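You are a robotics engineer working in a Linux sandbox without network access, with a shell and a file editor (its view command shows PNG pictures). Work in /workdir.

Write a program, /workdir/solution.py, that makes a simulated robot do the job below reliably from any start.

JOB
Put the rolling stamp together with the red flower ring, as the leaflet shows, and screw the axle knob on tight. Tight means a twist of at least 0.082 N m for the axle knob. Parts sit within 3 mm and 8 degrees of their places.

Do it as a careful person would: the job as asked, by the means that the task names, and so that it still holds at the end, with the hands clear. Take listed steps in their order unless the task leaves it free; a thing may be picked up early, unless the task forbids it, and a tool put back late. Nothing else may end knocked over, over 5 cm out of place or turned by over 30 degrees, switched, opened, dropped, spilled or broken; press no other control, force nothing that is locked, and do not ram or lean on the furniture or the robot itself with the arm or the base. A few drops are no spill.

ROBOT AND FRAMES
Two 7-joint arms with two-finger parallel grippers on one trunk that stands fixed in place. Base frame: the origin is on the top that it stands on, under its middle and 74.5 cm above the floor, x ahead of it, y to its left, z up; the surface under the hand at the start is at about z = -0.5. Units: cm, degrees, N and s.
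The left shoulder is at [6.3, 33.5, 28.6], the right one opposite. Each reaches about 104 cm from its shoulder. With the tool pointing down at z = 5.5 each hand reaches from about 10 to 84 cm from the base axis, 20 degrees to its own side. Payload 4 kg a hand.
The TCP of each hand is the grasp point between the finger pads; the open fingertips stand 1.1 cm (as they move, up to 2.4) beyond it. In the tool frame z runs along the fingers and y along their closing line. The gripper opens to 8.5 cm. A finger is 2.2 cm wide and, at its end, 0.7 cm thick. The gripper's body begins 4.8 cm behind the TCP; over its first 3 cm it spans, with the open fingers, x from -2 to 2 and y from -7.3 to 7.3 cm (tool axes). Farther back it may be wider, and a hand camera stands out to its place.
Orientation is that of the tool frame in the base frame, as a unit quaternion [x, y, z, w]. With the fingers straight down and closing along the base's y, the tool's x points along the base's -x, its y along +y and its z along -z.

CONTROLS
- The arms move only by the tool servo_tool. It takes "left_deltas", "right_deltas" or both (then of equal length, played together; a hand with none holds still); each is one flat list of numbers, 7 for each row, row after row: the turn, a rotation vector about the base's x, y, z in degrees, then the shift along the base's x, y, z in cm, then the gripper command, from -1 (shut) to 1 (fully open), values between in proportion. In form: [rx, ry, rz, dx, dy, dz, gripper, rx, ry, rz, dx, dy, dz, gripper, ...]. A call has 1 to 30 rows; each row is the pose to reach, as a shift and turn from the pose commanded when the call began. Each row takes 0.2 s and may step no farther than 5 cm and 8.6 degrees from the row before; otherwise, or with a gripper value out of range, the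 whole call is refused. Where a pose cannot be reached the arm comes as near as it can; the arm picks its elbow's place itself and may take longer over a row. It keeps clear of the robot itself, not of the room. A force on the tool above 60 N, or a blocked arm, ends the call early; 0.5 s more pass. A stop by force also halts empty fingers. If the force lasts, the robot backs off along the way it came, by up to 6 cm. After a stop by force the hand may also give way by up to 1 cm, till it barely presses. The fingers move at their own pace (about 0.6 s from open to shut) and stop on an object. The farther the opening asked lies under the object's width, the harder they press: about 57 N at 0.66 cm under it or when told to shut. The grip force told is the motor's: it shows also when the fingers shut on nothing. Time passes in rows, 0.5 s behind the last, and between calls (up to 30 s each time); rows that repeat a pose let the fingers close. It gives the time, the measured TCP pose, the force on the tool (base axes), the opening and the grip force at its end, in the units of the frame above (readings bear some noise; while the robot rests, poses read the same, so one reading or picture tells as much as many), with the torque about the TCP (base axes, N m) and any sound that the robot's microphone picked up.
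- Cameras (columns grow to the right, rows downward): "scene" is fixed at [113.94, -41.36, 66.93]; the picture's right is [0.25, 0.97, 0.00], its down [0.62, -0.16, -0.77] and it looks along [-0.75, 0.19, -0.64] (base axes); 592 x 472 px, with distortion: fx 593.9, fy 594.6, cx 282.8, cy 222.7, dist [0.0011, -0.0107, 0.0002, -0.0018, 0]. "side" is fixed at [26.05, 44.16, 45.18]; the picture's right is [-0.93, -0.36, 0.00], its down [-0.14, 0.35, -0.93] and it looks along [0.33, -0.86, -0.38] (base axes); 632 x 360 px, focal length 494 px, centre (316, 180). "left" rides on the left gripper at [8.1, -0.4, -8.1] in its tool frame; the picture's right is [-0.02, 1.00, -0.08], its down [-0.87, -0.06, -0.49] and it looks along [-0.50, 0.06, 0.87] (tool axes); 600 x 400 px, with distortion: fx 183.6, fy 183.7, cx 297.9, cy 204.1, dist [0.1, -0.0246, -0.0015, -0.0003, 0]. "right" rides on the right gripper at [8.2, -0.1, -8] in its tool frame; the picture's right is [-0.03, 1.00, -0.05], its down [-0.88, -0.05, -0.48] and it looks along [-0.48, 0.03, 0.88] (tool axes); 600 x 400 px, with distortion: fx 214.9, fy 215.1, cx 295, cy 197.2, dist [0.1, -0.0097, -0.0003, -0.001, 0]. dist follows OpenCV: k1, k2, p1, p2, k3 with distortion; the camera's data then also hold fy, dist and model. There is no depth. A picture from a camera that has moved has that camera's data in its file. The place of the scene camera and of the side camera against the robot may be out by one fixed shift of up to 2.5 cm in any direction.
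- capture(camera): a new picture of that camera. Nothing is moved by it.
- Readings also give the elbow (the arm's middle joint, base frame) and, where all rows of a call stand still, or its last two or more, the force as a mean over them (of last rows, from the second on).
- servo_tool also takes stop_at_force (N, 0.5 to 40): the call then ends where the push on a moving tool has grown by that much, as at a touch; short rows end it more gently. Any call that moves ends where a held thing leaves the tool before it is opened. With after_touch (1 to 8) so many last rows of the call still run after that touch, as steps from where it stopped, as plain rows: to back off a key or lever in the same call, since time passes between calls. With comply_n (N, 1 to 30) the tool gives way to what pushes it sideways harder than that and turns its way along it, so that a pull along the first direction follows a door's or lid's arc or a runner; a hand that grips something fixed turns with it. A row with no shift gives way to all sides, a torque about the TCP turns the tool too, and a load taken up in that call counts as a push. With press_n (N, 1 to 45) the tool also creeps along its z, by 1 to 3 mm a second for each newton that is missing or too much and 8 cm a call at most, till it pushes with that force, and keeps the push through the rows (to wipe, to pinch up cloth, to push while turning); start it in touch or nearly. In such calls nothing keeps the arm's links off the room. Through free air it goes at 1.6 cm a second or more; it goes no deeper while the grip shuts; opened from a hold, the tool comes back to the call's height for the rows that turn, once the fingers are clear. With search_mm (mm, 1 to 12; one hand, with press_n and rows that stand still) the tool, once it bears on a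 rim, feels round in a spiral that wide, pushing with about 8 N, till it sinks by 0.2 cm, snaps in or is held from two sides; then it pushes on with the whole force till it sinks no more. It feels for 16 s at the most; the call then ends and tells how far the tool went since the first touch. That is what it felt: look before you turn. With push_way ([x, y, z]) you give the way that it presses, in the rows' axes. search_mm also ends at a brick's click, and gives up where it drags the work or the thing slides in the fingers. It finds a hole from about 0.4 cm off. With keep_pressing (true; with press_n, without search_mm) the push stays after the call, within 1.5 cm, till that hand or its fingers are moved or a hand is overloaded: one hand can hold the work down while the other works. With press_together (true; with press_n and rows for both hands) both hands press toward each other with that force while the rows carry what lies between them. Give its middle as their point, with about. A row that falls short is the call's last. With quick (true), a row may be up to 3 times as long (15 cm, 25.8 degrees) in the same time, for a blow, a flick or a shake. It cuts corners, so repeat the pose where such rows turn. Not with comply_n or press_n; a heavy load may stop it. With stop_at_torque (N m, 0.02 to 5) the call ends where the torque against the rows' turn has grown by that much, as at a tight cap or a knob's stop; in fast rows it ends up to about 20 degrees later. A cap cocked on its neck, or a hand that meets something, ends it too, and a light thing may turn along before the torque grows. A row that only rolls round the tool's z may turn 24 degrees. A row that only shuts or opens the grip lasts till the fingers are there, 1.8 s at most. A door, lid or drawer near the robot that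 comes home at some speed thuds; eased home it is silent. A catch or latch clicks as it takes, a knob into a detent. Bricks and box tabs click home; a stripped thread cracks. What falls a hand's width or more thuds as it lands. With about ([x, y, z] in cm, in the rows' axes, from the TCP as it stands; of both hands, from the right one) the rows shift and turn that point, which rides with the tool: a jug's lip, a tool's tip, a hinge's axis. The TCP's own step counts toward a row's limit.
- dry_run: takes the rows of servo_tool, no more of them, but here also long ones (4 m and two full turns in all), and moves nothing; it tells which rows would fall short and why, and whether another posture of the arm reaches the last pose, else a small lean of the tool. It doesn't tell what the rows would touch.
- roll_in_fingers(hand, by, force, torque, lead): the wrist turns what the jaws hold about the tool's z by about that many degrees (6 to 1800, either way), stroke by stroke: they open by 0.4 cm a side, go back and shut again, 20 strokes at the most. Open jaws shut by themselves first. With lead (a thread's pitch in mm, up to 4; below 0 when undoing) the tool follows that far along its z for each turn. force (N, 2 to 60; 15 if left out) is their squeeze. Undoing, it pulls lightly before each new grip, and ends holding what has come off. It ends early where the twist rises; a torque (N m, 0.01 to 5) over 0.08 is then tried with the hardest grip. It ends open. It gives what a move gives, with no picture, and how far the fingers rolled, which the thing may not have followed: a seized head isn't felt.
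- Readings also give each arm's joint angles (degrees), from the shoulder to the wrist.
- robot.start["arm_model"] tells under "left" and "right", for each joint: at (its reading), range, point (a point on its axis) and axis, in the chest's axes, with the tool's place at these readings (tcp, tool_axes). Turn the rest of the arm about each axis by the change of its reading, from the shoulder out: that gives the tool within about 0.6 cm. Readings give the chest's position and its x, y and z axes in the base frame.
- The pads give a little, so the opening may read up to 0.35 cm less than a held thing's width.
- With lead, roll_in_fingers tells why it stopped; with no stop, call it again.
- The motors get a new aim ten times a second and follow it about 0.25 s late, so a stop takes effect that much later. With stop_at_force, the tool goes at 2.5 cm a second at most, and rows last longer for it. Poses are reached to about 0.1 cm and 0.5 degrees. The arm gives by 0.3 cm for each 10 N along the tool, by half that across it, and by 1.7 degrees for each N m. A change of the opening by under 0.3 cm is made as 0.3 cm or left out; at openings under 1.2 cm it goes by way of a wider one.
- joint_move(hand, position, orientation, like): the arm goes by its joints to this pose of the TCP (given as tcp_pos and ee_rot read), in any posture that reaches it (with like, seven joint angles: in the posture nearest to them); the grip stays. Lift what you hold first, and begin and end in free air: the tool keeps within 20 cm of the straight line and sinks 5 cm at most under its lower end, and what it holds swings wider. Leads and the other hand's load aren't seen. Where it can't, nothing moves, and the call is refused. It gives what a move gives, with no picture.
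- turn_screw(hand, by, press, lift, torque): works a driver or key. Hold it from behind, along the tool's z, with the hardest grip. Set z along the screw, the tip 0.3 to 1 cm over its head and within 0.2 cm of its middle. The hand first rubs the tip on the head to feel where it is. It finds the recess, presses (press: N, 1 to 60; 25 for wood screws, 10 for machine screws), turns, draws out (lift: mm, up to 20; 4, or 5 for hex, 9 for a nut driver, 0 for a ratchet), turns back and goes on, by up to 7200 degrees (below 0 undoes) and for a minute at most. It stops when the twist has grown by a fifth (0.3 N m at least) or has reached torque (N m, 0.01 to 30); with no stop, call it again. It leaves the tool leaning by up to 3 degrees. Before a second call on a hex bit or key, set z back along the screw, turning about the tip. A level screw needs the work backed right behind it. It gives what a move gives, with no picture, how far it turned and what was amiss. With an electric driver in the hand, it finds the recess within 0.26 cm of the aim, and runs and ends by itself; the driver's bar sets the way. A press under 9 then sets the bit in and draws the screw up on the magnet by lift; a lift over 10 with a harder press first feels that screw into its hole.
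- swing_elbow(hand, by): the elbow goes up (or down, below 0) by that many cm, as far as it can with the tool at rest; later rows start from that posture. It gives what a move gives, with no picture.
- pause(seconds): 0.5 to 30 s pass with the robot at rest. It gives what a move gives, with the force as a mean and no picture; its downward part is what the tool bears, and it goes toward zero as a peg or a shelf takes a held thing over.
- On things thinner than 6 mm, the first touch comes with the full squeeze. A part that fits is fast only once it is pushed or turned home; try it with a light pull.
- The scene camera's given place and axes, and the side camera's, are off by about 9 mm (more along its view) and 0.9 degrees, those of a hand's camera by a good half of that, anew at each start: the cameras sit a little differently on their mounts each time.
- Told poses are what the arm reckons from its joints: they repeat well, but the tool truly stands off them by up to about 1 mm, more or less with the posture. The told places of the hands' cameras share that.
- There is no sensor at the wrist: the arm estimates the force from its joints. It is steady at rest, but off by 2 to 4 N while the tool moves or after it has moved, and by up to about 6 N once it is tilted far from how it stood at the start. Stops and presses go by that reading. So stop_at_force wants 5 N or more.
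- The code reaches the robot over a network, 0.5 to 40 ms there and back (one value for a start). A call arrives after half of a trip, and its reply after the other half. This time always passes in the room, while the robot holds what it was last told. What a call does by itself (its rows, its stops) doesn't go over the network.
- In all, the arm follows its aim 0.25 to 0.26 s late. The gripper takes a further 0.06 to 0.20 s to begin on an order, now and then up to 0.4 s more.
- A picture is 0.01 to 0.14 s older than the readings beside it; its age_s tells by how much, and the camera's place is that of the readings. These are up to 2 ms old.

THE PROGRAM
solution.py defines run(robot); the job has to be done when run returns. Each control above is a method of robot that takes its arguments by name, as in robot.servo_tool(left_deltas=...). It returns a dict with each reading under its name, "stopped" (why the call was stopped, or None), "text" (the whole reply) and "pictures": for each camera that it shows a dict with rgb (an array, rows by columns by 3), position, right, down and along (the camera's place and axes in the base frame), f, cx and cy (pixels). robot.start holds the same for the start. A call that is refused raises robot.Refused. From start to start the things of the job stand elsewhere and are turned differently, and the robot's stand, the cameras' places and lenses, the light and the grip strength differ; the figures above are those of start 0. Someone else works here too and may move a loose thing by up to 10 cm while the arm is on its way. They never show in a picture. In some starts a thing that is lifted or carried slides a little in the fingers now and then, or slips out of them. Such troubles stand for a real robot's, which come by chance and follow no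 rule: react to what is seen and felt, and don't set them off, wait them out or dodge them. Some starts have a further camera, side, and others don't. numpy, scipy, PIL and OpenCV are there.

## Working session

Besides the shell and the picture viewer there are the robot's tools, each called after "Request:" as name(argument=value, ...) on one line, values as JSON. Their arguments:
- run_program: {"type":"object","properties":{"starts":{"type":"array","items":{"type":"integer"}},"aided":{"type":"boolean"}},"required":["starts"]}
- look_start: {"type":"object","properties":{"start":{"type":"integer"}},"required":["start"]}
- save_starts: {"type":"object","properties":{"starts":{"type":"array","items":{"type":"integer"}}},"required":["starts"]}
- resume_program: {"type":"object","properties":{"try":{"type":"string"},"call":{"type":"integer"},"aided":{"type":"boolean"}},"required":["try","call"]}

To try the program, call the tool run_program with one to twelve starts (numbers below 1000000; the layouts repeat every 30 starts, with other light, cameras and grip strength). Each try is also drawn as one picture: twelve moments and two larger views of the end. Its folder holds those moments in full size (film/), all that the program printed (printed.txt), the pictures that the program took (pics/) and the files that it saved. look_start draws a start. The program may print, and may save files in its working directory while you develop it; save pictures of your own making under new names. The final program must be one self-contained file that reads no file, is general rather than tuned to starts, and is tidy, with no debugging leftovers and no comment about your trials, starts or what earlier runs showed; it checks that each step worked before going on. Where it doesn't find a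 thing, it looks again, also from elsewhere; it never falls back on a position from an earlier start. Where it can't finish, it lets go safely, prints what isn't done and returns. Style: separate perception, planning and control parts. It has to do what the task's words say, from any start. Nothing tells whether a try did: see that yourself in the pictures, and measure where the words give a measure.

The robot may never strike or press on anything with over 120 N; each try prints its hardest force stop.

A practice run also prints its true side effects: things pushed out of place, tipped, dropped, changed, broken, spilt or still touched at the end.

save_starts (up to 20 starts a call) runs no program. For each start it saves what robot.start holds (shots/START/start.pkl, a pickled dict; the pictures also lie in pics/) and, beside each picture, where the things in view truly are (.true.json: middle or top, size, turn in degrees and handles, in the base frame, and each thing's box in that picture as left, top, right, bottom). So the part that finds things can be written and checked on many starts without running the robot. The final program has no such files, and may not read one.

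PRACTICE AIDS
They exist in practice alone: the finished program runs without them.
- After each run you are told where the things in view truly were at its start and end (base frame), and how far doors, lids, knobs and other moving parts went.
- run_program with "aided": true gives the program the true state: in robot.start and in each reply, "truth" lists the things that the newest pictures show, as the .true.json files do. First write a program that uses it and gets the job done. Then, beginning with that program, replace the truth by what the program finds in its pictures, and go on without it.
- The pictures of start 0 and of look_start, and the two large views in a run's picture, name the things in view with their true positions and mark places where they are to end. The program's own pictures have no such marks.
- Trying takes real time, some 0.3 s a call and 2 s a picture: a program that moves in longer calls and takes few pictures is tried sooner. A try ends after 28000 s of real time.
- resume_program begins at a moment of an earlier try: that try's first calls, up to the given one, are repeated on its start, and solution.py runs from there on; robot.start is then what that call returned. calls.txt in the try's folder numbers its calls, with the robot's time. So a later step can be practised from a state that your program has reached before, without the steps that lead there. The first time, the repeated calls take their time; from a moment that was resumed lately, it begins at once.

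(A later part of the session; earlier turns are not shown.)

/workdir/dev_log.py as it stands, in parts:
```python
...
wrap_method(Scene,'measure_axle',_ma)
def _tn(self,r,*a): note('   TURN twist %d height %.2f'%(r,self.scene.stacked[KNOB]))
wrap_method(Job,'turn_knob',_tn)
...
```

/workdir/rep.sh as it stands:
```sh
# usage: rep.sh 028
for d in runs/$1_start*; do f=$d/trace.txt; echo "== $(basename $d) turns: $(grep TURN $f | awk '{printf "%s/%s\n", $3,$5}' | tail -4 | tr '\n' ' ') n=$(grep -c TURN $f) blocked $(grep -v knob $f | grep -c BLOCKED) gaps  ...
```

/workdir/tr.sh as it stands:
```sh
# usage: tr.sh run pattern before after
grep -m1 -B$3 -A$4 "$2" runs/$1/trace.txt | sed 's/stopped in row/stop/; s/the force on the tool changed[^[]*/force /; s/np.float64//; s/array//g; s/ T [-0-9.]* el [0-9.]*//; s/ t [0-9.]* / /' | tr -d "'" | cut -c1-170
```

```bash
cd /workdir && bash rep.sh 033; grep -E "TURN|PRINT|axle \(" runs/033_start99/trace.txt | sed 's/np.float64//; s/array//g; s/TURN twist//' | awk '{printf "%s;", $0} END {print ""}' | tr -s ' ' | cut -c1-3500
```

```text
== 033_start100 turns: 0/5.97 0/5.92 1/5.89 1/5.89  n=16 blocked 0 gaps 0.03 0.05 0.09 0.03 0.04 0.04  minelbow 43.71 lifts 1 0
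== 033_start101 turns: 1/5.87 0/5.87 0/5.81 1/5.81  n=18 blocked 1 gaps 0.02 -0.71 -0.00 0.05 0.02 0.02 0.09  minelbow 43.71 lifts 16 0
== 033_start102 turns: 0/5.97 0/5.92 1/5.88 1/5.88  n=16 blocked 0 gaps -0.10 -0.09 -0.08 -0.10 -0.09 -0.07  minelbow 52.79 lifts 3 0
== 033_start79 turns: 0/5.97 0/5.92 1/5.90 1/5.90  n=16 blocked 0 gaps -0.01 -0.01 0.01 -0.69 -0.03 -0.03 -0.03  minelbow 41.48 lifts 1 0
== 033_start89 turns: 0/5.97 0/5.92 1/5.87 1/5.87  n=16 blocked 4 gaps -0.67 -0.70 -0.03 -0.02 0.01 -0.02 -0.06 -0.01  minelbow 45.0 lifts 0 0
== 033_start90 turns: 0/5.92 0/5.87 1/5.82 1/5.81  n=17 blocked 0 gaps -0.71 -0.03 -0.02 -0.00 -0.01 -0.03 0.04  minelbow 50.69 lifts 3 0
== 033_start92 turns: 0/5.93 0/5.88 0/5.83 1/5.83  n=17 blocked 0 gaps 0.00 0.04 0.06 0.02 0.01 0.07  minelbow 45.8 lifts 2 0
== 033_start94 turns: 0/5.97 0/5.92 1/5.89 1/5.89  n=16 blocked 0 gaps -0.02 -0.03 0.02 0.01 -0.03 -0.02  minelbow 50.0 lifts 5 0
== 033_start96 turns: 0/5.97 0/5.92 1/5.89 1/5.89  n=16 blocked 0 gaps 0.05 0.04 0.07 0.06 0.03 0.06  minelbow 46.8 lifts 3 0
== 033_start97 turns: 0/5.92 0/5.87 1/5.82 1/5.82  n=17 blocked 0 gaps -0.01 -0.01 0.01 0.00 -0.04 0.07  minelbow 43.8 lifts 3 0
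== 033_start98 turns: 0/5.92 0/5.87 0/5.82 1/5.81  n=17 blocked 1 gaps -0.02 -0.00 0.02 -0.01 -0.03 0.06  minelbow 42.39 lifts 8 0
== 033_start99 turns: 0/5.59 0/5.59 0/5.54 1/5.53  n=29 blocked 0 gaps -0.18 -0.17 -0.16 -0.18 -0.18 0.15  minelbow 45.7 lifts 10 0
 axle (([59.23, 26.44, 0.48]), (-121.2), ([-0.11, -0.22, 0.08]));PRINT the handle has been moved; trying again; axle (([63.44, 32.78, 0.48]), (-121.2), ([-0.1 , -0.18, 0.08])); axle (([63.49, 32.7 , 0.48]), (-121.5), ([-0.16, -0.09, 0.08])); axle (([63.51, 32.68, 0.48]), (-121.6), ([-0.15, -0.1 , 0.08])); axle (([63.5 , 32.67, 0.48]), (-121.7), ([-0.16, -0.12, 0.08])); axle (([63.51, 32.64, 0.48]), (-121.8), ([-0.15, -0.15, 0.08])); axle (([63.52, 32.68, 0.48]), (-121.9), ([-0.14, -0.11, 0.08])); axle (([63.52, 32.65, 0.48]), (-121.9), ([-0.14, -0.14, 0.08])); axle (([63.51, 32.62, 0.48]), (-121.8), ([-0.15, -0.17, 0.08])); axle (([63.52, 32.61, 0.48]), (-122.0), ([-0.14, -0.18, 0.08])); axle (([63.53, 32.62, 0.48]), (-117.6), ([-0.16, -0.13, 0.08])); axle (([63.56, 32.59, 0.48]), (-117.8), ([-0.13, -0.17, 0.08])); axle (([63.55, 32.61, 0.48]), (-117.4), ([-0.15, -0.15, 0.08])); 0 height 6.60; 0 height 6.55; 0 height 6.49; 0 height 6.44; 0 height 6.39; 0 height 6.34; 0 height 6.29; 0 height 6.23; 0 height 6.18; 0 height 6.13; 0 height 6.08; 0 height 6.03; 0 height 5.97; 0 height 5.92; 0 height 5.87; 0 height 5.82; axle (([63.57, 32.58, 0.48]), (-118.1), ([-0.12, -0.18, 0.08])); 0 height 5.81; 1 height 5.81; axle (([63.62, 32.57, 0.48]), (-118.2), ([-0.17, -0.19, 0.08])); 0 height 5.81; 0 height 5.76; axle (([63.62, 32.56, 0.48]), (-115.2), ([-0.07, -0.19, 0.08])); 0 height 5.75; 0 height 5.70; axle (([63.6 , 32.59, 0.48]), (-115.1), ([-0.09, -0.16, 0.08])); 0 height 5.70; 0 height 5.65; axle (([63.61, 32.58, 0.48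]), (-115.4), ([-0.18, -0.17, 0.08])); 0 height 5.64; 0 height 5.59; axle (([63.6 , 32.6 , 0.48]), (-115.4), ([-0.09, -0.15, 0.08])); 0 height 5.59; 0 height 5.54; axle (([63.62, 32.6 , 0.48]), (-118.3), ([-0.07, -0.15, 0.08])); 1 height 5.53; axle (([63.67, 32.58, 0.48]), (-118.3), ([-0.13, -0.17, 0.08]));PRINT The stamp is put together and its axle knob is tight.;
```

```bash
cd /workdir && ls && wc -l src/*.py && cat src/h_job.py
```

```text
__pycache__
build.py
dbg.py
dev_collect.py
dev_log.py
dev_ring.py
devlib.py
e.py
ed.py
lay.py
meas.pkl
meas.py
mont.py
o0.txt
o1.txt
pics
rep.sh
runs
shots
show.py
sol.py
solution.py
src
start0
t1.py
t10.py
t11.py
t12.py
t13.py
t14.py
t15.py
t16.py
t17.py
t18.py
t19.py
t2.py
t20.py
t3.py
t4.py
t5.py
t6.py
t7.py
t8.py
t9.py
tr.sh
truths.pkl
v
   93 src/a_head.py
   92 src/b_things.py
  311 src/c_vision.py
  257 src/d_search.py
  359 src/e_planning.py
  106 src/g_control.py
  430 src/h_job.py
 1648 total


# ======================================================================================
# Control: the job
# ======================================================================================

SURVEY = (  # where along the board to look, and the swing and tilt of the hand for it
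    (22, -50, 20), (22, 50, -10), (8, 70, 0), (8, 0, 30), (-8, 0, -20), (-8, -70, 0), (-22, -40, -10), (-22, 50, 20))
TAP_OFFSETS = [np.zeros(3)] * 2 + [*circle(0.06, 6), *circle(0.12, 10), *circle(0.19, 14), *circle(0.27, 18)]
SEAT_TOLERANCE = 0.3
SLIDE = 2.0     # how far a part may have slid down and still be in the fingers
TIGHT = 0.2     # well over the twist asked for, as the arm feels it only roughly


class Job:
    """The worker finds, fetches and mounts the parts; the helper holds the handle for the knob."""

    def __init__(self, robot):
        self.robot = robot
        self.worker, self.helper = Arm(robot, 'left'), Arm(robot, 'right')
        self.scene = None
        self.overviews = []
        self.leaflet_doubt = 5.0
        self.part = self.held = None    # what the worker holds, and its place in the tool's frame
        self.held_mark = None           # where its outline lay in the picture when it was taken
        self.holding_handle = False

    def attempt(self, step, *arguments, tries=8):
        for remaining in reversed(range(tries)):
            try:
                return step(*arguments)
            except Trouble as trouble:
                self.let_go()
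                if not remaining:
                    raise
                print(f'{trouble}; trying again')

    @property
    def floor(self):
        return self.scene.board.at[2]

    # ---- moving and looking ------------------------------------------------------------

    def still_things(self, *left_out):
        trunk = [(0, 0, 8, 100)] + [(*arm.limb.shoulder[:2], 4.6, 20) for arm in (self.worker, self.helper)]
        scene = self.scene
        return Obstacles(self.floor, np.array(trunk + scene.posts(*left_out)), scene.leaflet, self.leaflet_doubt)

    def obstacles(self, arm, *left_out):
        other = self.helper if arm is self.worker else self.worker
        return self.still_things(*left_out).beside(other.limb, other.pose, other.opening)

    def load(self, slide=0.0):
        """Points on what the worker holds, in the tool's frame."""
        if not self.part:
            return np.zeros((0, 3))
        points = self.held.out(self.scene.shape(self.part).rim_points())
        return np.r_[points, points + slide * UP]

    def travel(self, arm, goal, lowest=9.5, slide=0.0):
        arm.lift_elbow()
        poses = route(arm.limb, arm.pose, goal, self.obstacles(arm), arm.opening, self.load(slide), lowest)
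        if poses is None:
            raise Trouble(f'the {arm.side} hand has no clear way')
        if not arm.follow(poses, settle=2):
            raise Trouble(f"the {arm.side} hand did not arrive ({arm.reading['stopped']})")

    def look_from(self, pose):
        """The worker's view from a pose; it checks what is held and what has been moved."""
        self.travel(self.worker, pose, self.held.at[2] + 4 if self.part else 9.5)
        view = self.worker.look()
        if self.part:
            self.check_hold(view)
            view.hide(view.tool.out(self.load()))
        self.scene.track(view)
        return view

    def look_round(self, sights, spot):
        """Views of points, each with a wish for the hand's swing and tilt."""
        worker, views = self.worker, []
        for point, *wish in sights:
            obstacles = self.obstacles(worker)
            pose = plan_look(worker.limb, point, spot, wish, obstacles, worker.opening)
            if pose and route(worker.limb, worker.pose, pose, obstacles, worker.opening, self.load()):
                views.append(self.look_from(pose))
        if not views:
            raise Trouble('there is nowhere to look from')
        return views

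    # ---- finding the things ------------------------------------------------------------

    def find_table(self):
        """Find the board and the leaflet roughly; the arm nearer to the board becomes the worker."""
        arms = self.worker, self.helper
        views = [View(self.robot.start['pictures']['scene'])]
        for swing in (0, 20, -20):
            for arm in arms:
                arm.reset_posture(arm.limb.raised(arm.limb.rest.heading + swing, 50, 25))
                views.append(arm.look())
            board, score = find_board(views)
            if score > 0.28:
                self.scene = Scene(board, find_leaflet(board, views))
                self.worker, self.helper = sorted(arms, key=lambda arm: arm.limb.distance(board.at))
                self.helper.limb.rest = plan_rest(self.helper.limb, self.scene)
                self.helper.go(self.helper.limb.rest)
                self.overviews = views[1:]
                return
        raise Trouble('the board with the parts was not found')

    def survey(self):
        """Find all things, the board's height and how the worker's camera sits."""
        scene = self.scene
        scene.places = {}
        views = self.look_round([(scene.board.out((x, 0, 0)), *wish) for x, *wish in SURVEY], (2, 0, 16))
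        found = scene.search(LOOSE_THINGS, Plan(scene.board, BOARD_HALF + 13, 0.15), views)
        places = {part: place for part, (place, _) in found.items()}
        for search in (1.8, 0.5):
            places = calibrate(self.worker.mount, places, views, search)
        level = np.median([place.at[2] for place in places.values()])
        board = scene.board.shifted((level - self.floor) * UP)
        scene.board, _ = fit(BOARD, board, views, (1.5, 1.5, 0.001, 0.001, 0.001, 1.5), search=1.6)
        scene.leaflet, self.leaflet_doubt = find_leaflet(scene.board, self.overviews + views), 1.5
        scene.places = places
        for view in views:
            scene.track(view)

    def find_again(self, part):
        """Look for a part round where it was last, then over the whole board."""
        scene = self.scene
        last = Frame.level((*scene.places.get(part, self.worker.pose).at[:2], self.floor))
        near = [(last.at, swing, 10) for swing in (-70, 0, 70)]
        everywhere = [(scene.board.out((x, y, 0)), 0, 20) for x, y in itertools.product((24, 0, -24), (-9, 9))]
        for sights, plan in ((near, Plan(last, (16, 16), 0.15)), (everywhere, Plan(scene.board, BOARD_HALF + 20, 0.15))):
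            views = self.look_round(sights, (4, 0, 16))
            place = scene.settle(part, scene.search([part], plan, views)[part][0], views)
            if place:
                scene.places[part] = place
                return
        raise Trouble(f'the {part.name} was not found')

    # ---- taking and putting down -------------------------------------------------------

    def choose_grip(self, part):
        """The best grip on a part to which the worker has a clear way."""
        worker, place, obstacles = self.worker, self.scene.places[part], self.obstacles(self.worker)
        for grip in grips(worker.limb, part, place, self.scene, self.obstacles(worker, part)):
            stops = worker.pose, *looks_before(grip, part, place, self.floor)
            if all(route(worker.limb, *leg, obstacles, part.width + 1.6) for leg in zip(stops, stops[1:])):
                return grip
        raise Trouble(f'the {part.name} is out of reach')

    def locate(self, part):
        """Look at a part till the hand is over it and it is where it was expected; returns the grip."""
        scene, worker = self.scene, self.worker
        for _ in range(5):
            expected = scene.places[part]
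            grip, worker.opening = self.choose_grip(part), part.width + 1.6
            views = [self.look_from(pose) for pose in looks_before(grip, part, expected, self.floor)]
            if scene.places[part] is not expected:
                continue
            place = scene.measure(part, views)
            if place is None:
                self.find_again(part)
                continue
            scene.places[part] = place
            ends = (0, 0, 0), (part.along, 0, 0)
            if (norm(place.out(ends) - expected.out(ends)).max() < 0.8
                    and angle_between(place.axes[:, 2], expected.axes[:, 2]) < 7):
                heading = grip.heading + (wrap(place.yaw - expected.yaw) if part is HANDLE else 0)
                return gripping(part, place, heading, grip.tilt, scene)[0]
        raise Trouble(f'the {part.name} is not where it is seen')

    def take(self, part):
        worker, scene = self.worker, self.scene
        grip = self.locate(part)
        if not (worker.go(grip.shifted(1.5 * UP), step=1.5, settle=0)
                and worker.go(grip, step=0.4, settle=2, stop_at_force=8)):
            raise Trouble(f'the fingers met something beside the {part.name}')
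        worker.close_on(part)
        self.part, self.held = part, worker.tool.inverse() @ scene.places.pop(part)
        if part is not HANDLE:
            self.held = self.held.shifted((0, -self.held.at[1], 0))
            self.held_mark = self.held_outline(worker.look(), 0.3)

    def held_outline(self, view, search):
        """How many pixels the held part, as the fingers squash it, lies off its place in the picture."""
        squash = np.diag([1, min(1, (self.worker.width + 0.1) / self.part.width), 1])
        place = view.tool @ Frame(self.held.at, squash @ self.held.axes)
        return match(self.part.shape, place, view, search, least=0.3)[0]

    def check_hold(self, view):
        if not self.worker.holds:
            raise Trouble(f'the {self.part.name} is no longer in the fingers')
        if self.part is not HANDLE and norm(self.held_outline(view, 1.0) - self.held_mark) > 4.0:
            raise Trouble(f'the {self.part.name} has slid in the fingers')

    def put_down(self, pose):
        worker, part = self.worker, self.part
        self.travel(worker, pose.shifted((SLIDE + 1) * UP), pose.at[2] - self.floor + 4, SLIDE)
        if not worker.go(pose, step=0.3, stop_at_force=6):
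            worker.go(pose, step=0.3, stop_at_force=6)      # the force is too rough to trust one stop
        place = worker.tool @ self.held
        self.scene.places[part] = Frame.level((*place.at[:2], self.scene.ground(place.at)), place.yaw)
        self.release()

    def release(self):
        """Open and lift the worker's hand."""
        worker = self.worker
        width = max(worker.width, self.part.width if self.part else 0)
        worker.set_jaws(max(worker.opening, min(width + 1.1, WIDE_OPEN)))
        self.part = self.held = None
        worker.rise(self.floor + 12)

    def lay_down(self):
        """Stand what the worker holds on a free spot of the board."""
        pose = plan_lay_down(self.worker.limb, self.part, self.held, self.scene, self.obstacles(self.worker))
        if pose is None:
            raise Trouble(f'there is no free spot for the {self.part.name}')
        self.put_down(pose)

    def take_upright(self, part):
        """Take a part so that its axis lies along the fingers, standing it elsewhere first if need be."""
        for _ in range(3):
            self.take(part)
            if angle_between(self.held.axes[:, 2], -UP) < 3 and self.worker.pose.tilt == 0:
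                return
            self.lay_down()
        raise Trouble(f'the {part.name} cannot be taken from straight above')

    def let_go(self):
        """Empty both hands without harm, after a step went wrong."""
        worker = self.worker
        if self.part and worker.holds:
            try:
                worker.rise(min(worker.pose.at[2] + SLIDE + 1, self.floor + 14))
                return self.lay_down()
            except Trouble:
                worker.go(worker.pose.at_height(self.floor), step=0.4, stop_at_force=6)
        if self.scene:
            self.release()
        if self.holding_handle:
            self.travel(worker, worker.limb.rest)
            self.free_handle()

    # ---- the handle --------------------------------------------------------------------

    def station(self):
        """The plan for working on the handle, which is first moved if both arms can't reach it."""
        scene, limbs = self.scene, (self.worker.limb, self.helper.limb)
        for _ in range(3):
            if HANDLE not in scene.places:
                self.find_again(HANDLE)
            station = plan_station(*limbs, scene.places[HANDLE], scene, self.still_things(HANDLE))
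            if station:
                return station
            move = plan_relocation(*limbs, scene, self.still_things(HANDLE))
            if move is None:
                break
            self.take(HANDLE)
            self.put_down(carried_to(self.worker.limb, self.held, self.worker.pose, move[1]))
        raise Trouble('there is no place where both hands reach the handle')

    def measure_axle(self, station):
        """The handle's place, as exactly as the camera gives it from straight above."""
        handle = self.scene.measure_axle(self.look_from(over_axle(station.handle, station.heading)))
        if handle is None:
            self.find_again(HANDLE)
            raise Trouble('the handle is not where it was')
        self.note_handle(handle, station)
        return handle

    def note_handle(self, handle, station):
        self.scene.places[HANDLE] = handle
        ends = (0, 0, 0), (HANDLE_END.along, 0, 0)
        if norm(handle.out(ends) - station.handle.out(ends)).max() > 1.5:
            raise Trouble('the handle has been moved')

    def hold_handle(self, station):
        self.worker.opening = KNOB.width + 1.0
        helper, handle = self.helper, self.measure_axle(station)
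        heading = station.hold.heading + wrap(handle.yaw - station.handle.yaw)
        hold, _ = gripping(HANDLE_END, handle, heading, station.hold.tilt, self.scene)
        helper.opening, self.holding_handle = HOLD_OPENING, True
        self.travel(helper, backed_off(station.hold))
        if not helper.go(hold, step=1.0, stop_at_force=9):
            raise Trouble('the fingers met something beside the handle')
        helper.close_on(HANDLE_END)

    def free_handle(self):
        helper = self.helper
        if helper.pose.at[2] < self.floor + 8:
            helper.set_jaws(HOLD_OPENING)
            helper.go(backed_off(helper.pose), step=1.5)
        self.travel(helper, helper.limb.rest)
        self.holding_handle = False

    # ---- assembling --------------------------------------------------------------------

    def ease_ring(self, pose):
        """Lower the squashed ring to a pose, and open the jaws step by step till it is round again."""
        worker, reach = self.worker, fingertip_reach(self.worker.width)
        worker.go(pose, step=0.4, stop_at_force=8)
        for opening in np.arange(RING.width - 0.55, worker.opening + 0.1, -0.4)[::-1]:
            worker.set_jaws(opening)
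        self.held = self.held.shifted((fingertip_reach(worker.width) - reach) * UP)

    def thread_on(self, station):
        """Tap the held part on the axle (the ring on the drum) till it goes over it, and lower it to its seat."""
        worker, part, handle = self.worker, self.part, self.measure_axle(station)

        def foot_at(height, offset=0.0):
            return Pose.placing(self.held.at, handle.at + offset + height * UP, station.heading)

        self.look_from(foot_at(AXLE_TOP + 1.2))
        if part is KNOB:
            worker.go(foot_at(AXLE_TOP - 0.2), step=0.12, stop_at_force=6)
            return
        entry = AXLE_TOP
        if part is RING:
            entry = DRUM.seat + DRUM.shape.height
            self.ease_ring(foot_at(entry + 0.2))
        for offset in TAP_OFFSETS:
            above, below = foot_at(entry + 0.3, offset), foot_at(entry - 0.55, offset)
            worker.go(above, step=0.4, stop_at_force=9)
            if worker.go(below, step=0.12, stop_at_force=6) and worker.tool.at[2] < below.at[2] + 0.2:
                worker.go(foot_at(part.seat + 0.05, offset), step=0.3, stop_at_force=7)
                return
            if worker.tool.at[2] > above.at[2] + 0.2:
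                break
        worker.go(foot_at(AXLE_TOP + 1.2), step=1.0)
        raise Trouble(f'the {part.name} does not go on')

    def sits(self, part):
        """Whether the fingertips feel the top of the topmost part at its height; they push it down if need be."""
        worker, station = self.worker, self.station()
        handle, top = self.measure_axle(station), self.scene.stacked[part] + part.shape.height
        worker.opening = max(2 * part.shape.tubes[-1][1] + 0.3, 1.4)
        tips = fingertip_reach(worker.opening) * UP
        on_top = Pose.placing(tips, handle.at + top * UP, station.heading)
        clear = on_top.shifted((AXLE_TOP + 2.5 - top) * UP)
        self.travel(worker, clear)
        for force in (8, 14, 8, 25, 8):
            worker.go(clear, step=1.5)
            worker.go(on_top.shifted(-0.7 * UP), step=0.3, stop_at_force=force)
            gap = worker.tool.at[2] - on_top.at[2]
            if gap < SEAT_TOLERANCE and force == 8:
                break
        worker.rise(self.floor + 12)
        return abs(gap) < SEAT_TOLERANCE

    def mount(self, part):
        """Put a part on the axle; one that has slipped from the fingers is first sought there."""
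        scene = self.scene
        if part in scene.places:
            station = self.station()
            self.take_upright(part)
            self.thread_on(station)
            self.release()
        scene.stacked[part] = AXLE_TOP if part is KNOB else part.seat
        if not self.sits(part):
            del scene.stacked[part]
            self.find_again(part)
            raise Trouble(f'the {part.name} is not on the axle')

    def knob_grip(self, heading):
        foot = self.scene.places[HANDLE].at + max(self.scene.stacked[KNOB], KNOB.seat) * UP
        return Pose.placing((fingertip_reach(KNOB.width) + KNOB.tips) * UP, foot, heading)

    def reach_knob(self, station):
        """Look where the knob is, and bring the open fingers round it."""
        worker = self.worker
        self.measure_axle(station)
        grip = self.knob_grip(station.heading)
        self.travel(worker, grip.shifted(2.5 * UP))
        if not worker.go(grip, step=0.4, stop_at_force=8):
            raise Trouble('the fingers met something beside the axle knob')

    def turn_knob(self, first, last, squeeze):
        """One stroke between two headings, following the thread down; tells whether the knob held against it."""
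        worker = self.worker
        start = self.knob_grip(worker.pose.heading)
        worker.follow([start, *straight(start, self.knob_grip(first), turn_step=16)])
        worker.lift_elbow()
        worker.close_on(replace(KNOB, squeeze=squeeze))
        worker.go(self.knob_grip(last), stop_at_torque=2 * TIGHT)
        stopped, gripped = 'torque' in (worker.reading['stopped'] or ''), worker.twist
        self.scene.stacked[KNOB] -= (first - worker.pose.heading) / 360 * THREAD_PITCH
        worker.set_jaws(KNOB.width + 1.0)
        twist = gripped - worker.twist
        worker.lift_elbow()
        return stopped or twist >= TIGHT

    def screw_home(self, station):
        """Turn the knob till it holds, and holds again when it is taken anew and tried."""
        stacked = self.scene.stacked
        for _ in range(20):
            self.reach_knob(station)
            if stacked[KNOB] < KNOB.seat + 0.3 and self.turn_knob(station.heading, station.heading - 7, 0.5):
                return
            while not self.turn_knob(*station.stroke, 0.3) and stacked[KNOB] > KNOB.seat:
                pass
            self.worker.rise(self.floor + 12)
        raise Trouble('the axle knob does not come tight')

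    def tighten_knob(self):
        station = self.station()
        self.hold_handle(station)
        self.screw_home(station)
        self.worker.rise(self.floor + 12)
        self.travel(self.worker, over_axle(station.handle, station.heading))
        self.free_handle()
        if not self.sits(KNOB):
            raise Trouble('the axle knob sticks before it is home')
        print('The stamp is put together and its axle knob is tight.')


def run(robot):
    job = Job(robot)
    steps = [('finding the board', job.find_table), ('finding the parts', job.survey),
             *((f'putting on the {part.name}', job.mount, part) for part in ASSEMBLY_ORDER),
             ('screwing the axle knob tight', job.tighten_knob)]
    try:
        while steps:
            job.attempt(*steps[0][1:])
            steps.pop(0)
    except Trouble as trouble:
        print(f'{trouble}. Not done: {", ".join(step[0] for step in steps)}.')
    if job.scene:
        with contextlib.suppress(Trouble):
            job.travel(job.worker, job.worker.limb.rest)
```

```bash
cd /workdir && cat src/a_head.py src/b_things.py src/g_control.py
```

```text
"""Put the rolling stamp together with the red flower ring and screw its axle knob tight.

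Units are cm, degrees, N and N m, in the robot's base frame unless said otherwise.
The parts of this file: things (what is known of them), perception, planning, control, the job.
"""
import contextlib
import copy
import itertools
from dataclasses import dataclass, field, replace

import cv2
import numpy as np
from scipy.ndimage import map_coordinates
from scipy.optimize import least_squares
from scipy.spatial.transform import Rotation

UP = np.array([0.0, 0.0, 1.0])


class Trouble(Exception):
    """A step did not work out."""


def vec(*values):
    return np.array(values, float)


def norm(v):
    return np.linalg.norm(v, axis=-1)


def way(angle):
    """The level unit vector at this angle from the x axis."""
    return vec(np.cos(np.radians(angle)), np.sin(np.radians(angle)), 0)


def bearing(v):
    return np.degrees(np.arctan2(v[1], v[0]))


def wrap(angle):
    return (angle + 180) % 360 - 180


def circle(radius, count=48):
    angles = np.linspace(0, 2 * np.pi, count, endpoint=False)
    return radius * np.stack([np.cos(angles), np.sin(angles), 0 * angles], -1)


def turn(rotation_vector):
    return cv2.Rodrigues(np.radians(np.asarray(rotation_vector, float)))[0]


def turn_vector(matrix):
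    return Rotation.from_matrix(matrix).as_rotvec(degrees=True)


def angle_between(a, b):
    return np.degrees(np.arccos(np.clip(a @ b / norm(a) / norm(b), -1, 1)))


@dataclass(frozen=True)
class Frame:
    """The place of a rigid thing: its origin, and its axes as columns."""
    at: np.ndarray
    axes: np.ndarray = field(default_factory=lambda: np.eye(3))

    @staticmethod
    def level(at, yaw=0.0):
        return Frame(np.array(at, float), turn(yaw * UP))

    @property
    def yaw(self):
        return bearing(self.axes[:, 0])

    @property
    def tilt(self):
        return angle_between(self.axes[:, 2], UP)

    def out(self, points):
        return np.asarray(points) @ self.axes.T + self.at

    def into(self, points):
        return (np.asarray(points) - self.at) @ self.axes

    def shifted(self, by):
        return Frame(self.at + by, self.axes)

    def inverse(self):
        return Frame(-self.at @ self.axes, self.axes.T)

    def __matmul__(self, other):
        return Frame(self.out(other.at), self.axes @ other.axes)


# ======================================================================================
# Things
# ======================================================================================

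@dataclass(frozen=True)
class Shape:
    """A body in its own frame (z up from the middle of its foot).

    tubes: (outer radius, bore radius, bottom, top), round about z.
    bars: (x from, x to, half width, bottom, top, corner radius), along x.
    sheets: (half length, half width) of a flat top at z = 0.
    """
    tubes: tuple = ()
    bars: tuple = ()
    sheets: tuple = ()

    @property
    def radius(self):
        return max(tube[0] for tube in self.tubes)

    @property
    def height(self):
        return max((tube[3] for tube in self.tubes), default=0.0)

    def raised(self, by):
        return Shape(tuple((r, bore, z0 + by, z1 + by) for r, bore, z0, z1 in self.tubes))

    def __add__(self, other):
        return Shape(self.tubes + other.tubes, self.bars + other.bars)

    def rim_points(self):
        """Points round the outside of its tubes and bars."""
        return np.vstack([circle(r, 12) + z * UP for r, _, *heights in self.tubes for z in heights]
                         + [list(itertools.product(np.linspace(x0, x1, 7), (-half, half), (z0, z1)))
                            for x0, x1, half, z0, z1, _ in self.bars])


@dataclass(frozen=True)
class Part:
    name: str
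    shape: Shape
    tint: tuple             # of its top: log red and log blue over green, log brightness, their spread
    seat: float = 0.0       # height of its foot above the handle's when it is in place
    width: float = 0.0      # where the fingers take it
    tips: float = 0.0       # height of the fingertips above its foot
    squeeze: float = 0.0    # how far under its width the jaws are set
    give: float = 0.0       # how much farther they may have to go, if it is soft
    along: float = 0.0      # how far from its axis, along x, it is taken


AXLE_RADIUS, AXLE_TOP, THREAD_PITCH = 0.4, 6.65, 0.125
AXLE_FACE = Shape(((0.32, 0, AXLE_TOP - 0.05, AXLE_TOP),))
HANDLE = Part('handle', Shape(((2.2, 0, 0, 0.5), (AXLE_RADIUS, 0, 0.5, AXLE_TOP)),
                              ((1.9, 6.5, 1.1, 0, 0.5, 0.0), (6.5, 17.5, 1.4, 0, 3.2, 0.6))),
              (-0.44, -0.04, 4.75, 1.1), width=2.8, tips=0.7, squeeze=0.6, along=9.5)
SPACER = Part('spacer', Shape(((1.06, 0.46, 0, 1.0),)), (0.17, -0.56, 4.9, 1.4), 0.5, 2.12, 0.27, 0.45)
DRUM = Part('drum', Shape(((2.43, 0, 0, 0.4), (2.1, 0.43, 0.4, 3.1))), (0.17, -0.29, 5.1, 0.95), 1.5, 4.2, 1.4, 0.45)
RING = Part('flower ring', Shape(((2.65, 2.15, 0, 2.6),)), (0.63, -0.15, 4.75, 1.25), 1.9, 5.3, 0.6, 0.95, give=2.25)
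DISC = Part('side disc', Shape(((2.44, 0, 0, 0.3), (1.1, 0.43, 0.3, 1.2))), (0.02, -0.06, 5.45, 0.9), 4.6, 2.2, 0.5, 0.45)
KNOB = Part('axle knob', Shape(((1.4, 0.4, 0, 1.3),)), (0.02, -0.04, 4.4, 0.95), 5.85, 2.8, 0.3, 0.45)
SPARE_RING = Part('dot ring', RING.shape, (0.0, -0.03, 5.0, 0.9))
ASSEMBLY_ORDER = (SPACER, DRUM, RING, DISC, KNOB)
LOOSE_THINGS = (HANDLE, SPARE_RING, *ASSEMBLY_ORDER)
TINT_SPREAD = vec(0.22, 0.33, 0.58)

BOARD_HALF, BOARD_THICKNESS = vec(27.5, 13.0), 0.7
BOARD = Shape(sheets=(tuple(BOARD_HALF),))
LEAFLET_HALF_WIDTH, LEAFLET_LENGTH, LEAFLET_LEAN, LEAFLET_DEPTH = 21.0, 30.0, 28.0, 19.3
LEAFLET_PRINT = (   # dark spots on its face: cm to the right of its middle, and up from its foot
    (-19.3, 25.8), (-9.4, 25.8), (0.6, 25.8), (10.6, 25.8), (-19.3, 12.6), (-9.4, 12.6), (-1.7, 12.7),
    (18.4, 26.0), (-15, 19.2), (-13, 19.6), (-11.5, 19.9), (-5, 20.8), (5, 20.3), (14, 21), (16, 21),
    (-16.5, 2.0), (-13.5, 2.0), (-5.1, 7.7), (1.8, 6.8), (5, 7.3), (7, 7.6), (8.7, 7.9), (11.7, 6.6),
    (15, 6.6), (17, 6.6), (18.8, 6.6))


def posts(shape, place):
    """A thing as upright posts (x, y, radius, top)."""
    if place.tilt > 30:
        return [(*place.out(shape.height / 2 * UP)[:2], shape.radius + 0.6, place.at[2] + shape.radius + 0.5)]
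    result = [(*place.at[:2], r, place.at[2] + top + r * np.sin(np.radians(place.tilt)))
              for r, _, _, top in shape.tubes]
    for x0, x1, half, _, top, _ in shape.bars:
        result += [(*place.out((x, 0, 0))[:2], half, place.at[2] + top)
                   for x in np.linspace(x0 + 1, x1 - 1, int(x1 - x0))]
    return result


def fingertip_reach(opening):
    """How far the fingertips stand beyond the TCP; they swing on links of 5.7 cm."""
    return np.sqrt(5.7 ** 2 - ((opening - 1.3) / 2) ** 2) - 3.27


# ======================================================================================
# Control: one arm
# ======================================================================================

WIDE_OPEN = 8.5
FIRM_GRIP = 5.0


class Arm:
    """Moves one hand and keeps its latest readings."""

    def __init__(self, robot, side):
        self.robot, self.side, self.reading = robot, side, robot.start
        joints = robot.start['arm_model'][side]['point']
        self.limb = Limb(vec(*joints[0][:2], joints[1][2]) + robot.start['chest position'], self.tool.at)
        self.mount = Mount()
        self.aim = self.tool                # what the arm was last told
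        self.pose = Pose(self.tool.at, self.tool.yaw)
        self.opening = WIDE_OPEN

    def _read(self, name):
        return np.array(self.reading[f'{self.side}_{name}'], float)

    def _call(self, control, **arguments):
        try:
            self.reading = getattr(self.robot, control)(**arguments)
        except self.robot.Refused as refusal:
            raise Trouble(f'the {self.side} arm refused a move ({refusal})') from refusal

    @property
    def tool(self):
        return Frame(self._read('tcp_pos'), Rotation.from_quat(self._read('ee_rot')).as_matrix())

    @property
    def width(self):
        return float(self._read('gripper_width'))

    @property
    def holds(self):
        return self._read('gripper_force') > 1.2

    @property
    def twist(self):
        """The torque on the tool about the upright, with the arm's own error in it."""
        return self._read('torque')[2]

    def follow(self, poses, settle=1, **stops):
        """Run through the poses; tells whether the arm got to the last."""
        poses = list(poses) + [poses[-1]] * settle
        for first in range(0, len(poses), 30):
            chunk = poses[first:first + 30]
            rows = [[*turn_vector(frame.axes @ self.aim.axes.T), *(frame.at - self.aim.at),
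                     np.clip(self.opening / WIDE_OPEN * 2 - 1, -1, 1)] for frame in (p.frame for p in chunk)]
            self._call('servo_tool', **{f'{self.side}_deltas': np.ravel(rows).tolist()}, **stops)
            self.pose, self.aim = chunk[-1], chunk[-1].frame
            if self.reading['stopped'] or self._miss(self.pose) > 1.0:
                near, self.aim = min(chunk, key=self._miss), self.tool
                self.pose = replace(near, at=self.aim.at, heading=near.heading + wrap(self.aim.yaw - near.frame.yaw))
                return False
        return True

    def _miss(self, pose):
        return norm(pose.at - self.tool.at) + norm(turn_vector(pose.frame.axes @ self.tool.axes.T)) / 5

    def go(self, pose, step=3.0, settle=1, **stops):
        return self.follow(straight(self.pose, pose, step), settle, **stops)

    def rise(self, height):
        """Go up to this height, straight up for the first bit."""
        if self.pose.at[2] < height - 0.5:
            self.go(self.pose.shifted(min(1.5, height - self.pose.at[2]) * UP), step=0.75, settle=0)
            self.go(self.limb.within_reach(self.pose.at_height(height)))

    def set_jaws(self, opening):
        self.opening = opening
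        self.follow([self.pose], settle=2)

    def close_on(self, part):
        """Close the jaws on a part; on a soft one step by step, till they press firmly."""
        for squeeze in part.squeeze + np.arange(0, part.give + 0.1, 0.45):
            self.set_jaws(part.width - squeeze)
            if self._read('gripper_force') > FIRM_GRIP:
                break
        if not self.holds or self.width > part.width + 0.3:
            raise Trouble(f'the fingers did not get hold of the {part.name}')

    def lift_elbow(self):
        """Bring the elbow up again, where the plans expect it, if it has sunk sideways."""
        sunk = self.limb.joints(self.tool)[1][2] - self._read('elbow')[2]
        if sunk > 4.0:
            with contextlib.suppress(Trouble):
                self._call('swing_elbow', hand=self.side, by=float(sunk - 1.0))

    def reset_posture(self, pose):
        """Go to a pose by the joints, ending with the elbow up and the wrist untwisted."""
        azimuth = self.limb.azimuth(pose.at) * (-1 if self.side == 'left' else 1)
        self._call('joint_move', hand=self.side, position=pose.at.tolist(), like=[float(azimuth), 15, 0, 80, 0, 70, 0],
                   orientation=Rotation.from_matrix(pose.frame.axes).as_quat().tolist())
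        self.pose, self.aim = pose, pose.frame
        self.follow([pose])

    def look(self):
        picture = self.robot.capture(camera=self.side)['pictures'][self.side]
        return View(picture, self.mount, self.tool, self.width)
```

```bash
cd /workdir && cat tr.sh rep.sh dev_log.py; ls runs | tail -15; grep -n "TURN" runs/033_start99/trace.txt | tail -40
```

```text
# usage: tr.sh run pattern before after
grep -m1 -B$3 -A$4 "$2" runs/$1/trace.txt | sed 's/stopped in row/stop/; s/the force on the tool changed[^[]*/force /; s/np.float64//; s/array//g; s/ T [-0-9.]* el [0-9.]*//; s/ t [0-9.]* / /' | tr -d "'" | cut -c1-170
# usage: rep.sh 028
for d in runs/$1_start*; do f=$d/trace.txt; echo "== $(basename $d) turns: $(grep TURN $f | awk '{printf "%s/%s\n", $3,$5}' | tail -4 | tr '\n' ' ') n=$(grep -c TURN $f) blocked $(grep -v knob $f | grep -c BLOCKED) gaps $(grep PRESS $f | awk '{printf "%s ",$3}') minelbow $(grep -o ' el [0-9.]*' $f | awk '{print $2}' | sort -n | head -1) lifts $(grep -c lift_elbow $f) $(grep -ciE 'thud|crack' $f)"; done
import pickle, time, traceback, os
_run=run
NAMES={'roller handle':HANDLE,'spacer':SPACER,'roller drum':DRUM,'flower ring':RING,'side disc':DISC,'axle knob':KNOB,'dot ring':SPARE_RING}
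LOG=[]; TR={}; JOB=[None]; TXT=[]
def note(*a): TXT.append(' '.join(str(x) for x in a))
class Spy:
    def __init__(s,robot): s.r=robot; s.start=robot.start; s.Refused=robot.Refused; s.n=0; s.last=robot.start
    def __getattr__(s,name):
        def call(**kw):
            r=getattr(s.r,name)(**kw); s.n+=1
            for t in r.get('truth',[]) or []: TR[t['name']]=t
            if name=='capture':
                j=JOB[0]; h=kw['camera']; a=j.worker if j.worker.side==h else j.helper
                LOG.append(dict(n=s.n,pic=r['pictures'][h],h=h,r={k:v for k,v in a.reading.items() if k not in('pictures','truth')},truth={t['name']:t for t in r.get('truth',[]) or []},
                    mount=a.mount.error.copy(),part=j.part and j.part.name,held=j.held and (j.held.at,j.held.axes),stack=[f.name for f in traceback.extract_stack()[:-1] if f.name not in('call','g','look','attempt','run','<module>')][-4:],
                    places=j.scene and {p.name:(f.at,f.axes) for p,f in j.scene.places.items()},stacked=j.scene and {p.name:z for p,z in j.scene.stacked.items()},board=j.scene and (j.scene.board.at,j.scene.board.axes),leaflet=j.scene and (j.scene.leaflet.at,j.scene.leaflet.axes)))
                note(s.n,'pic',LOG[-1]['stack'])
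            elif name=='pause': s.last=r
            else:
                s.last=r; h='left' if 'left_deltas' in kw or kw.get('hand')=='left' else 'right'
                extra=[l for l in r['text'].split('\n') if not l.startswith(('clock','left_','right_','chest','left joints','right joints'))]
                note(s.n,h[0],'t',r['clock'],[f.name for f in traceback.extract_stack()[:-1] if f.name not in('call','_call','_tap','_tap2','g','go','follow','attempt','run','<module>')][-2:],r[h+'_tcp_pos'],'F',r[h+'_force'],'T',r[h+'_torque'][2],'el',r[h+'_elbow'][2],'w',r[h+'_gripper_width'],r[h+'_gripper_force'],(r['stopped'] or '')[:70],[l for l in extra if any(w in l for w in('sound','hear','thud','crack','microph'))] or '')
            return r
        return call
_init=Job.__init__
def init(self,robot): JOB[0]=self; _init(self,robot)
Job.__init__=init
_print=print
def print(*a): note('PRINT',*a); _print(*a)
def wrap_method(cls,name,after):
    f=getattr(cls,name)
    def g(self,*a,**k):
        r=f(self,*a,**k); after(self,r,*a); return r
    setattr(cls,name,g)
def true_at(part):
    for n,p in NAMES.items():
        if p is part and n in TR:
            t=TR[n]; at=vec(*t['centre'][:2],t['foot_top_z'][0])
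            return at-(7.65*way(t['yaw']) if part is HANDLE else 0)
def _m(self,r,part,views):
    t=true_at(part); note('   measure',part.name,None if r is None else (r.at.round(2),round(r.tilt),None if t is None else (r.at-t).round(2)))
wrap_method(Scene,'measure',_m)
_match=match
def _ch(self,r,view):
    if self.part is not HANDLE:
        s,b=self.held_outline(view,1.0),None; note('   hold',self.part.name,self.held.at.round(3),'px',(s-self.held_mark).round(2),b and round(b,2),'true',true_held(self,view))
_check=Job.check_hold
def _ch2(self,view): _ch(self,None,view); _check(self,view)
Job.check_hold=_ch2
def run(robot):
    t=time.time(); s=Spy(robot)
    try: _run(s)
    except Exception: note(traceback.format_exc()); _print(traceback.format_exc().splitlines()[-1])
    finally:
        _print('calls',s.n,'pics',len(LOG),'clock',s.last['clock'],'real %.0f'%(time.time()-t))
        [pickle.dump(LOG[k:k+40],open('log%02d.pkl'%(k//40),'wb')) for k in range(0,len(LOG),40)]; open('trace.txt','w').write('\n'.join(TXT)+'\n')

def _tap(self,pose,step=3.0,settle=1,**k):
    r=_go(self,pose,step,settle,**k); j=JOB[0]
    if step==0.12:
        h=j.scene.places[HANDLE]; d=self.tool.out(j.held.at)-h.at; note('   TAP',j.part.name,'ok' if r and self.tool.at[2]<pose.at[2]+0.2 else 'BLOCKED',(turn(-pose.heading*UP)@d*(1,-1,1)).round(3),self._read('force'))
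    return r
_go=Arm.go; Arm.go=_tap

def true_held(j,view):
    for n,p in NAMES.items():
        if p is j.part and n in LOG[-1]['truth']:
            t=LOG[-1]['truth'][n]; return (view.tool.into(vec(*t['centre']))-j.held.out(p.shape.height/2*UP)).round(2),t['tilt']
def _tk(self,r,part):
    if part is not HANDLE: note('   taken',part.name,self.held_mark.round(2),'true',true_held(self,self.worker))
wrap_method(Job,'take',_tk)

def _ma(self,r,view):
    t=true_at(HANDLE); note('   axle',None if r is None else (r.at.round(2),round(r.yaw,1),None if t is None else (r.at-t).round(2)))
wrap_method(Scene,'measure_axle',_ma)
def _tn(self,r,*a): note('   TURN twist %d height %.2f'%(r,self.scene.stacked[KNOB]))
wrap_method(Job,'turn_knob',_tn)
def _st(self,r,part,*a): note('   SITS',part.name,r)
wrap_method(Job,'sits',_st)
def _tap2(self,pose,step=3.0,settle=1,**k):
    r=_tap(self,pose,step,settle,**k)
    if step==0.3 and k.get('stop_at_force',0)>=8: note('   PRESS gap %.2f'%(self.tool.at[2]-pose.at[2]-0.7),k)
    return r
Arm.go=_tap2
031_start91
031_start93
032_start89
033_start100
033_start101
033_start102
033_start79
033_start89
033_start90
033_start92
033_start94
033_start96
033_start97
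033_start98
033_start99
249:   TURN twist 0 height 6.60
255:   TURN twist 0 height 6.55
261:   TURN twist 0 height 6.49
267:   TURN twist 0 height 6.44
273:   TURN twist 0 height 6.39
278:   TURN twist 0 height 6.34
284:   TURN twist 0 height 6.29
289:   TURN twist 0 height 6.23
295:   TURN twist 0 height 6.18
300:   TURN twist 0 height 6.13
306:   TURN twist 0 height 6.08
311:   TURN twist 0 height 6.03
317:   TURN twist 0 height 5.97
323:   TURN twist 0 height 5.92
328:   TURN twist 0 height 5.87
334:   TURN twist 0 height 5.82
346:   TURN twist 0 height 5.81
351:   TURN twist 1 height 5.81
363:   TURN twist 0 height 5.81
368:   TURN twist 0 height 5.76
380:   TURN twist 0 height 5.75
385:   TURN twist 0 height 5.70
397:   TURN twist 0 height 5.70
402:   TURN twist 0 height 5.65
414:   TURN twist 0 height 5.64
419:   TURN twist 0 height 5.59
431:   TURN twist 0 height 5.59
436:   TURN twist 0 height 5.54
448:   TURN twist 1 height 5.53
```

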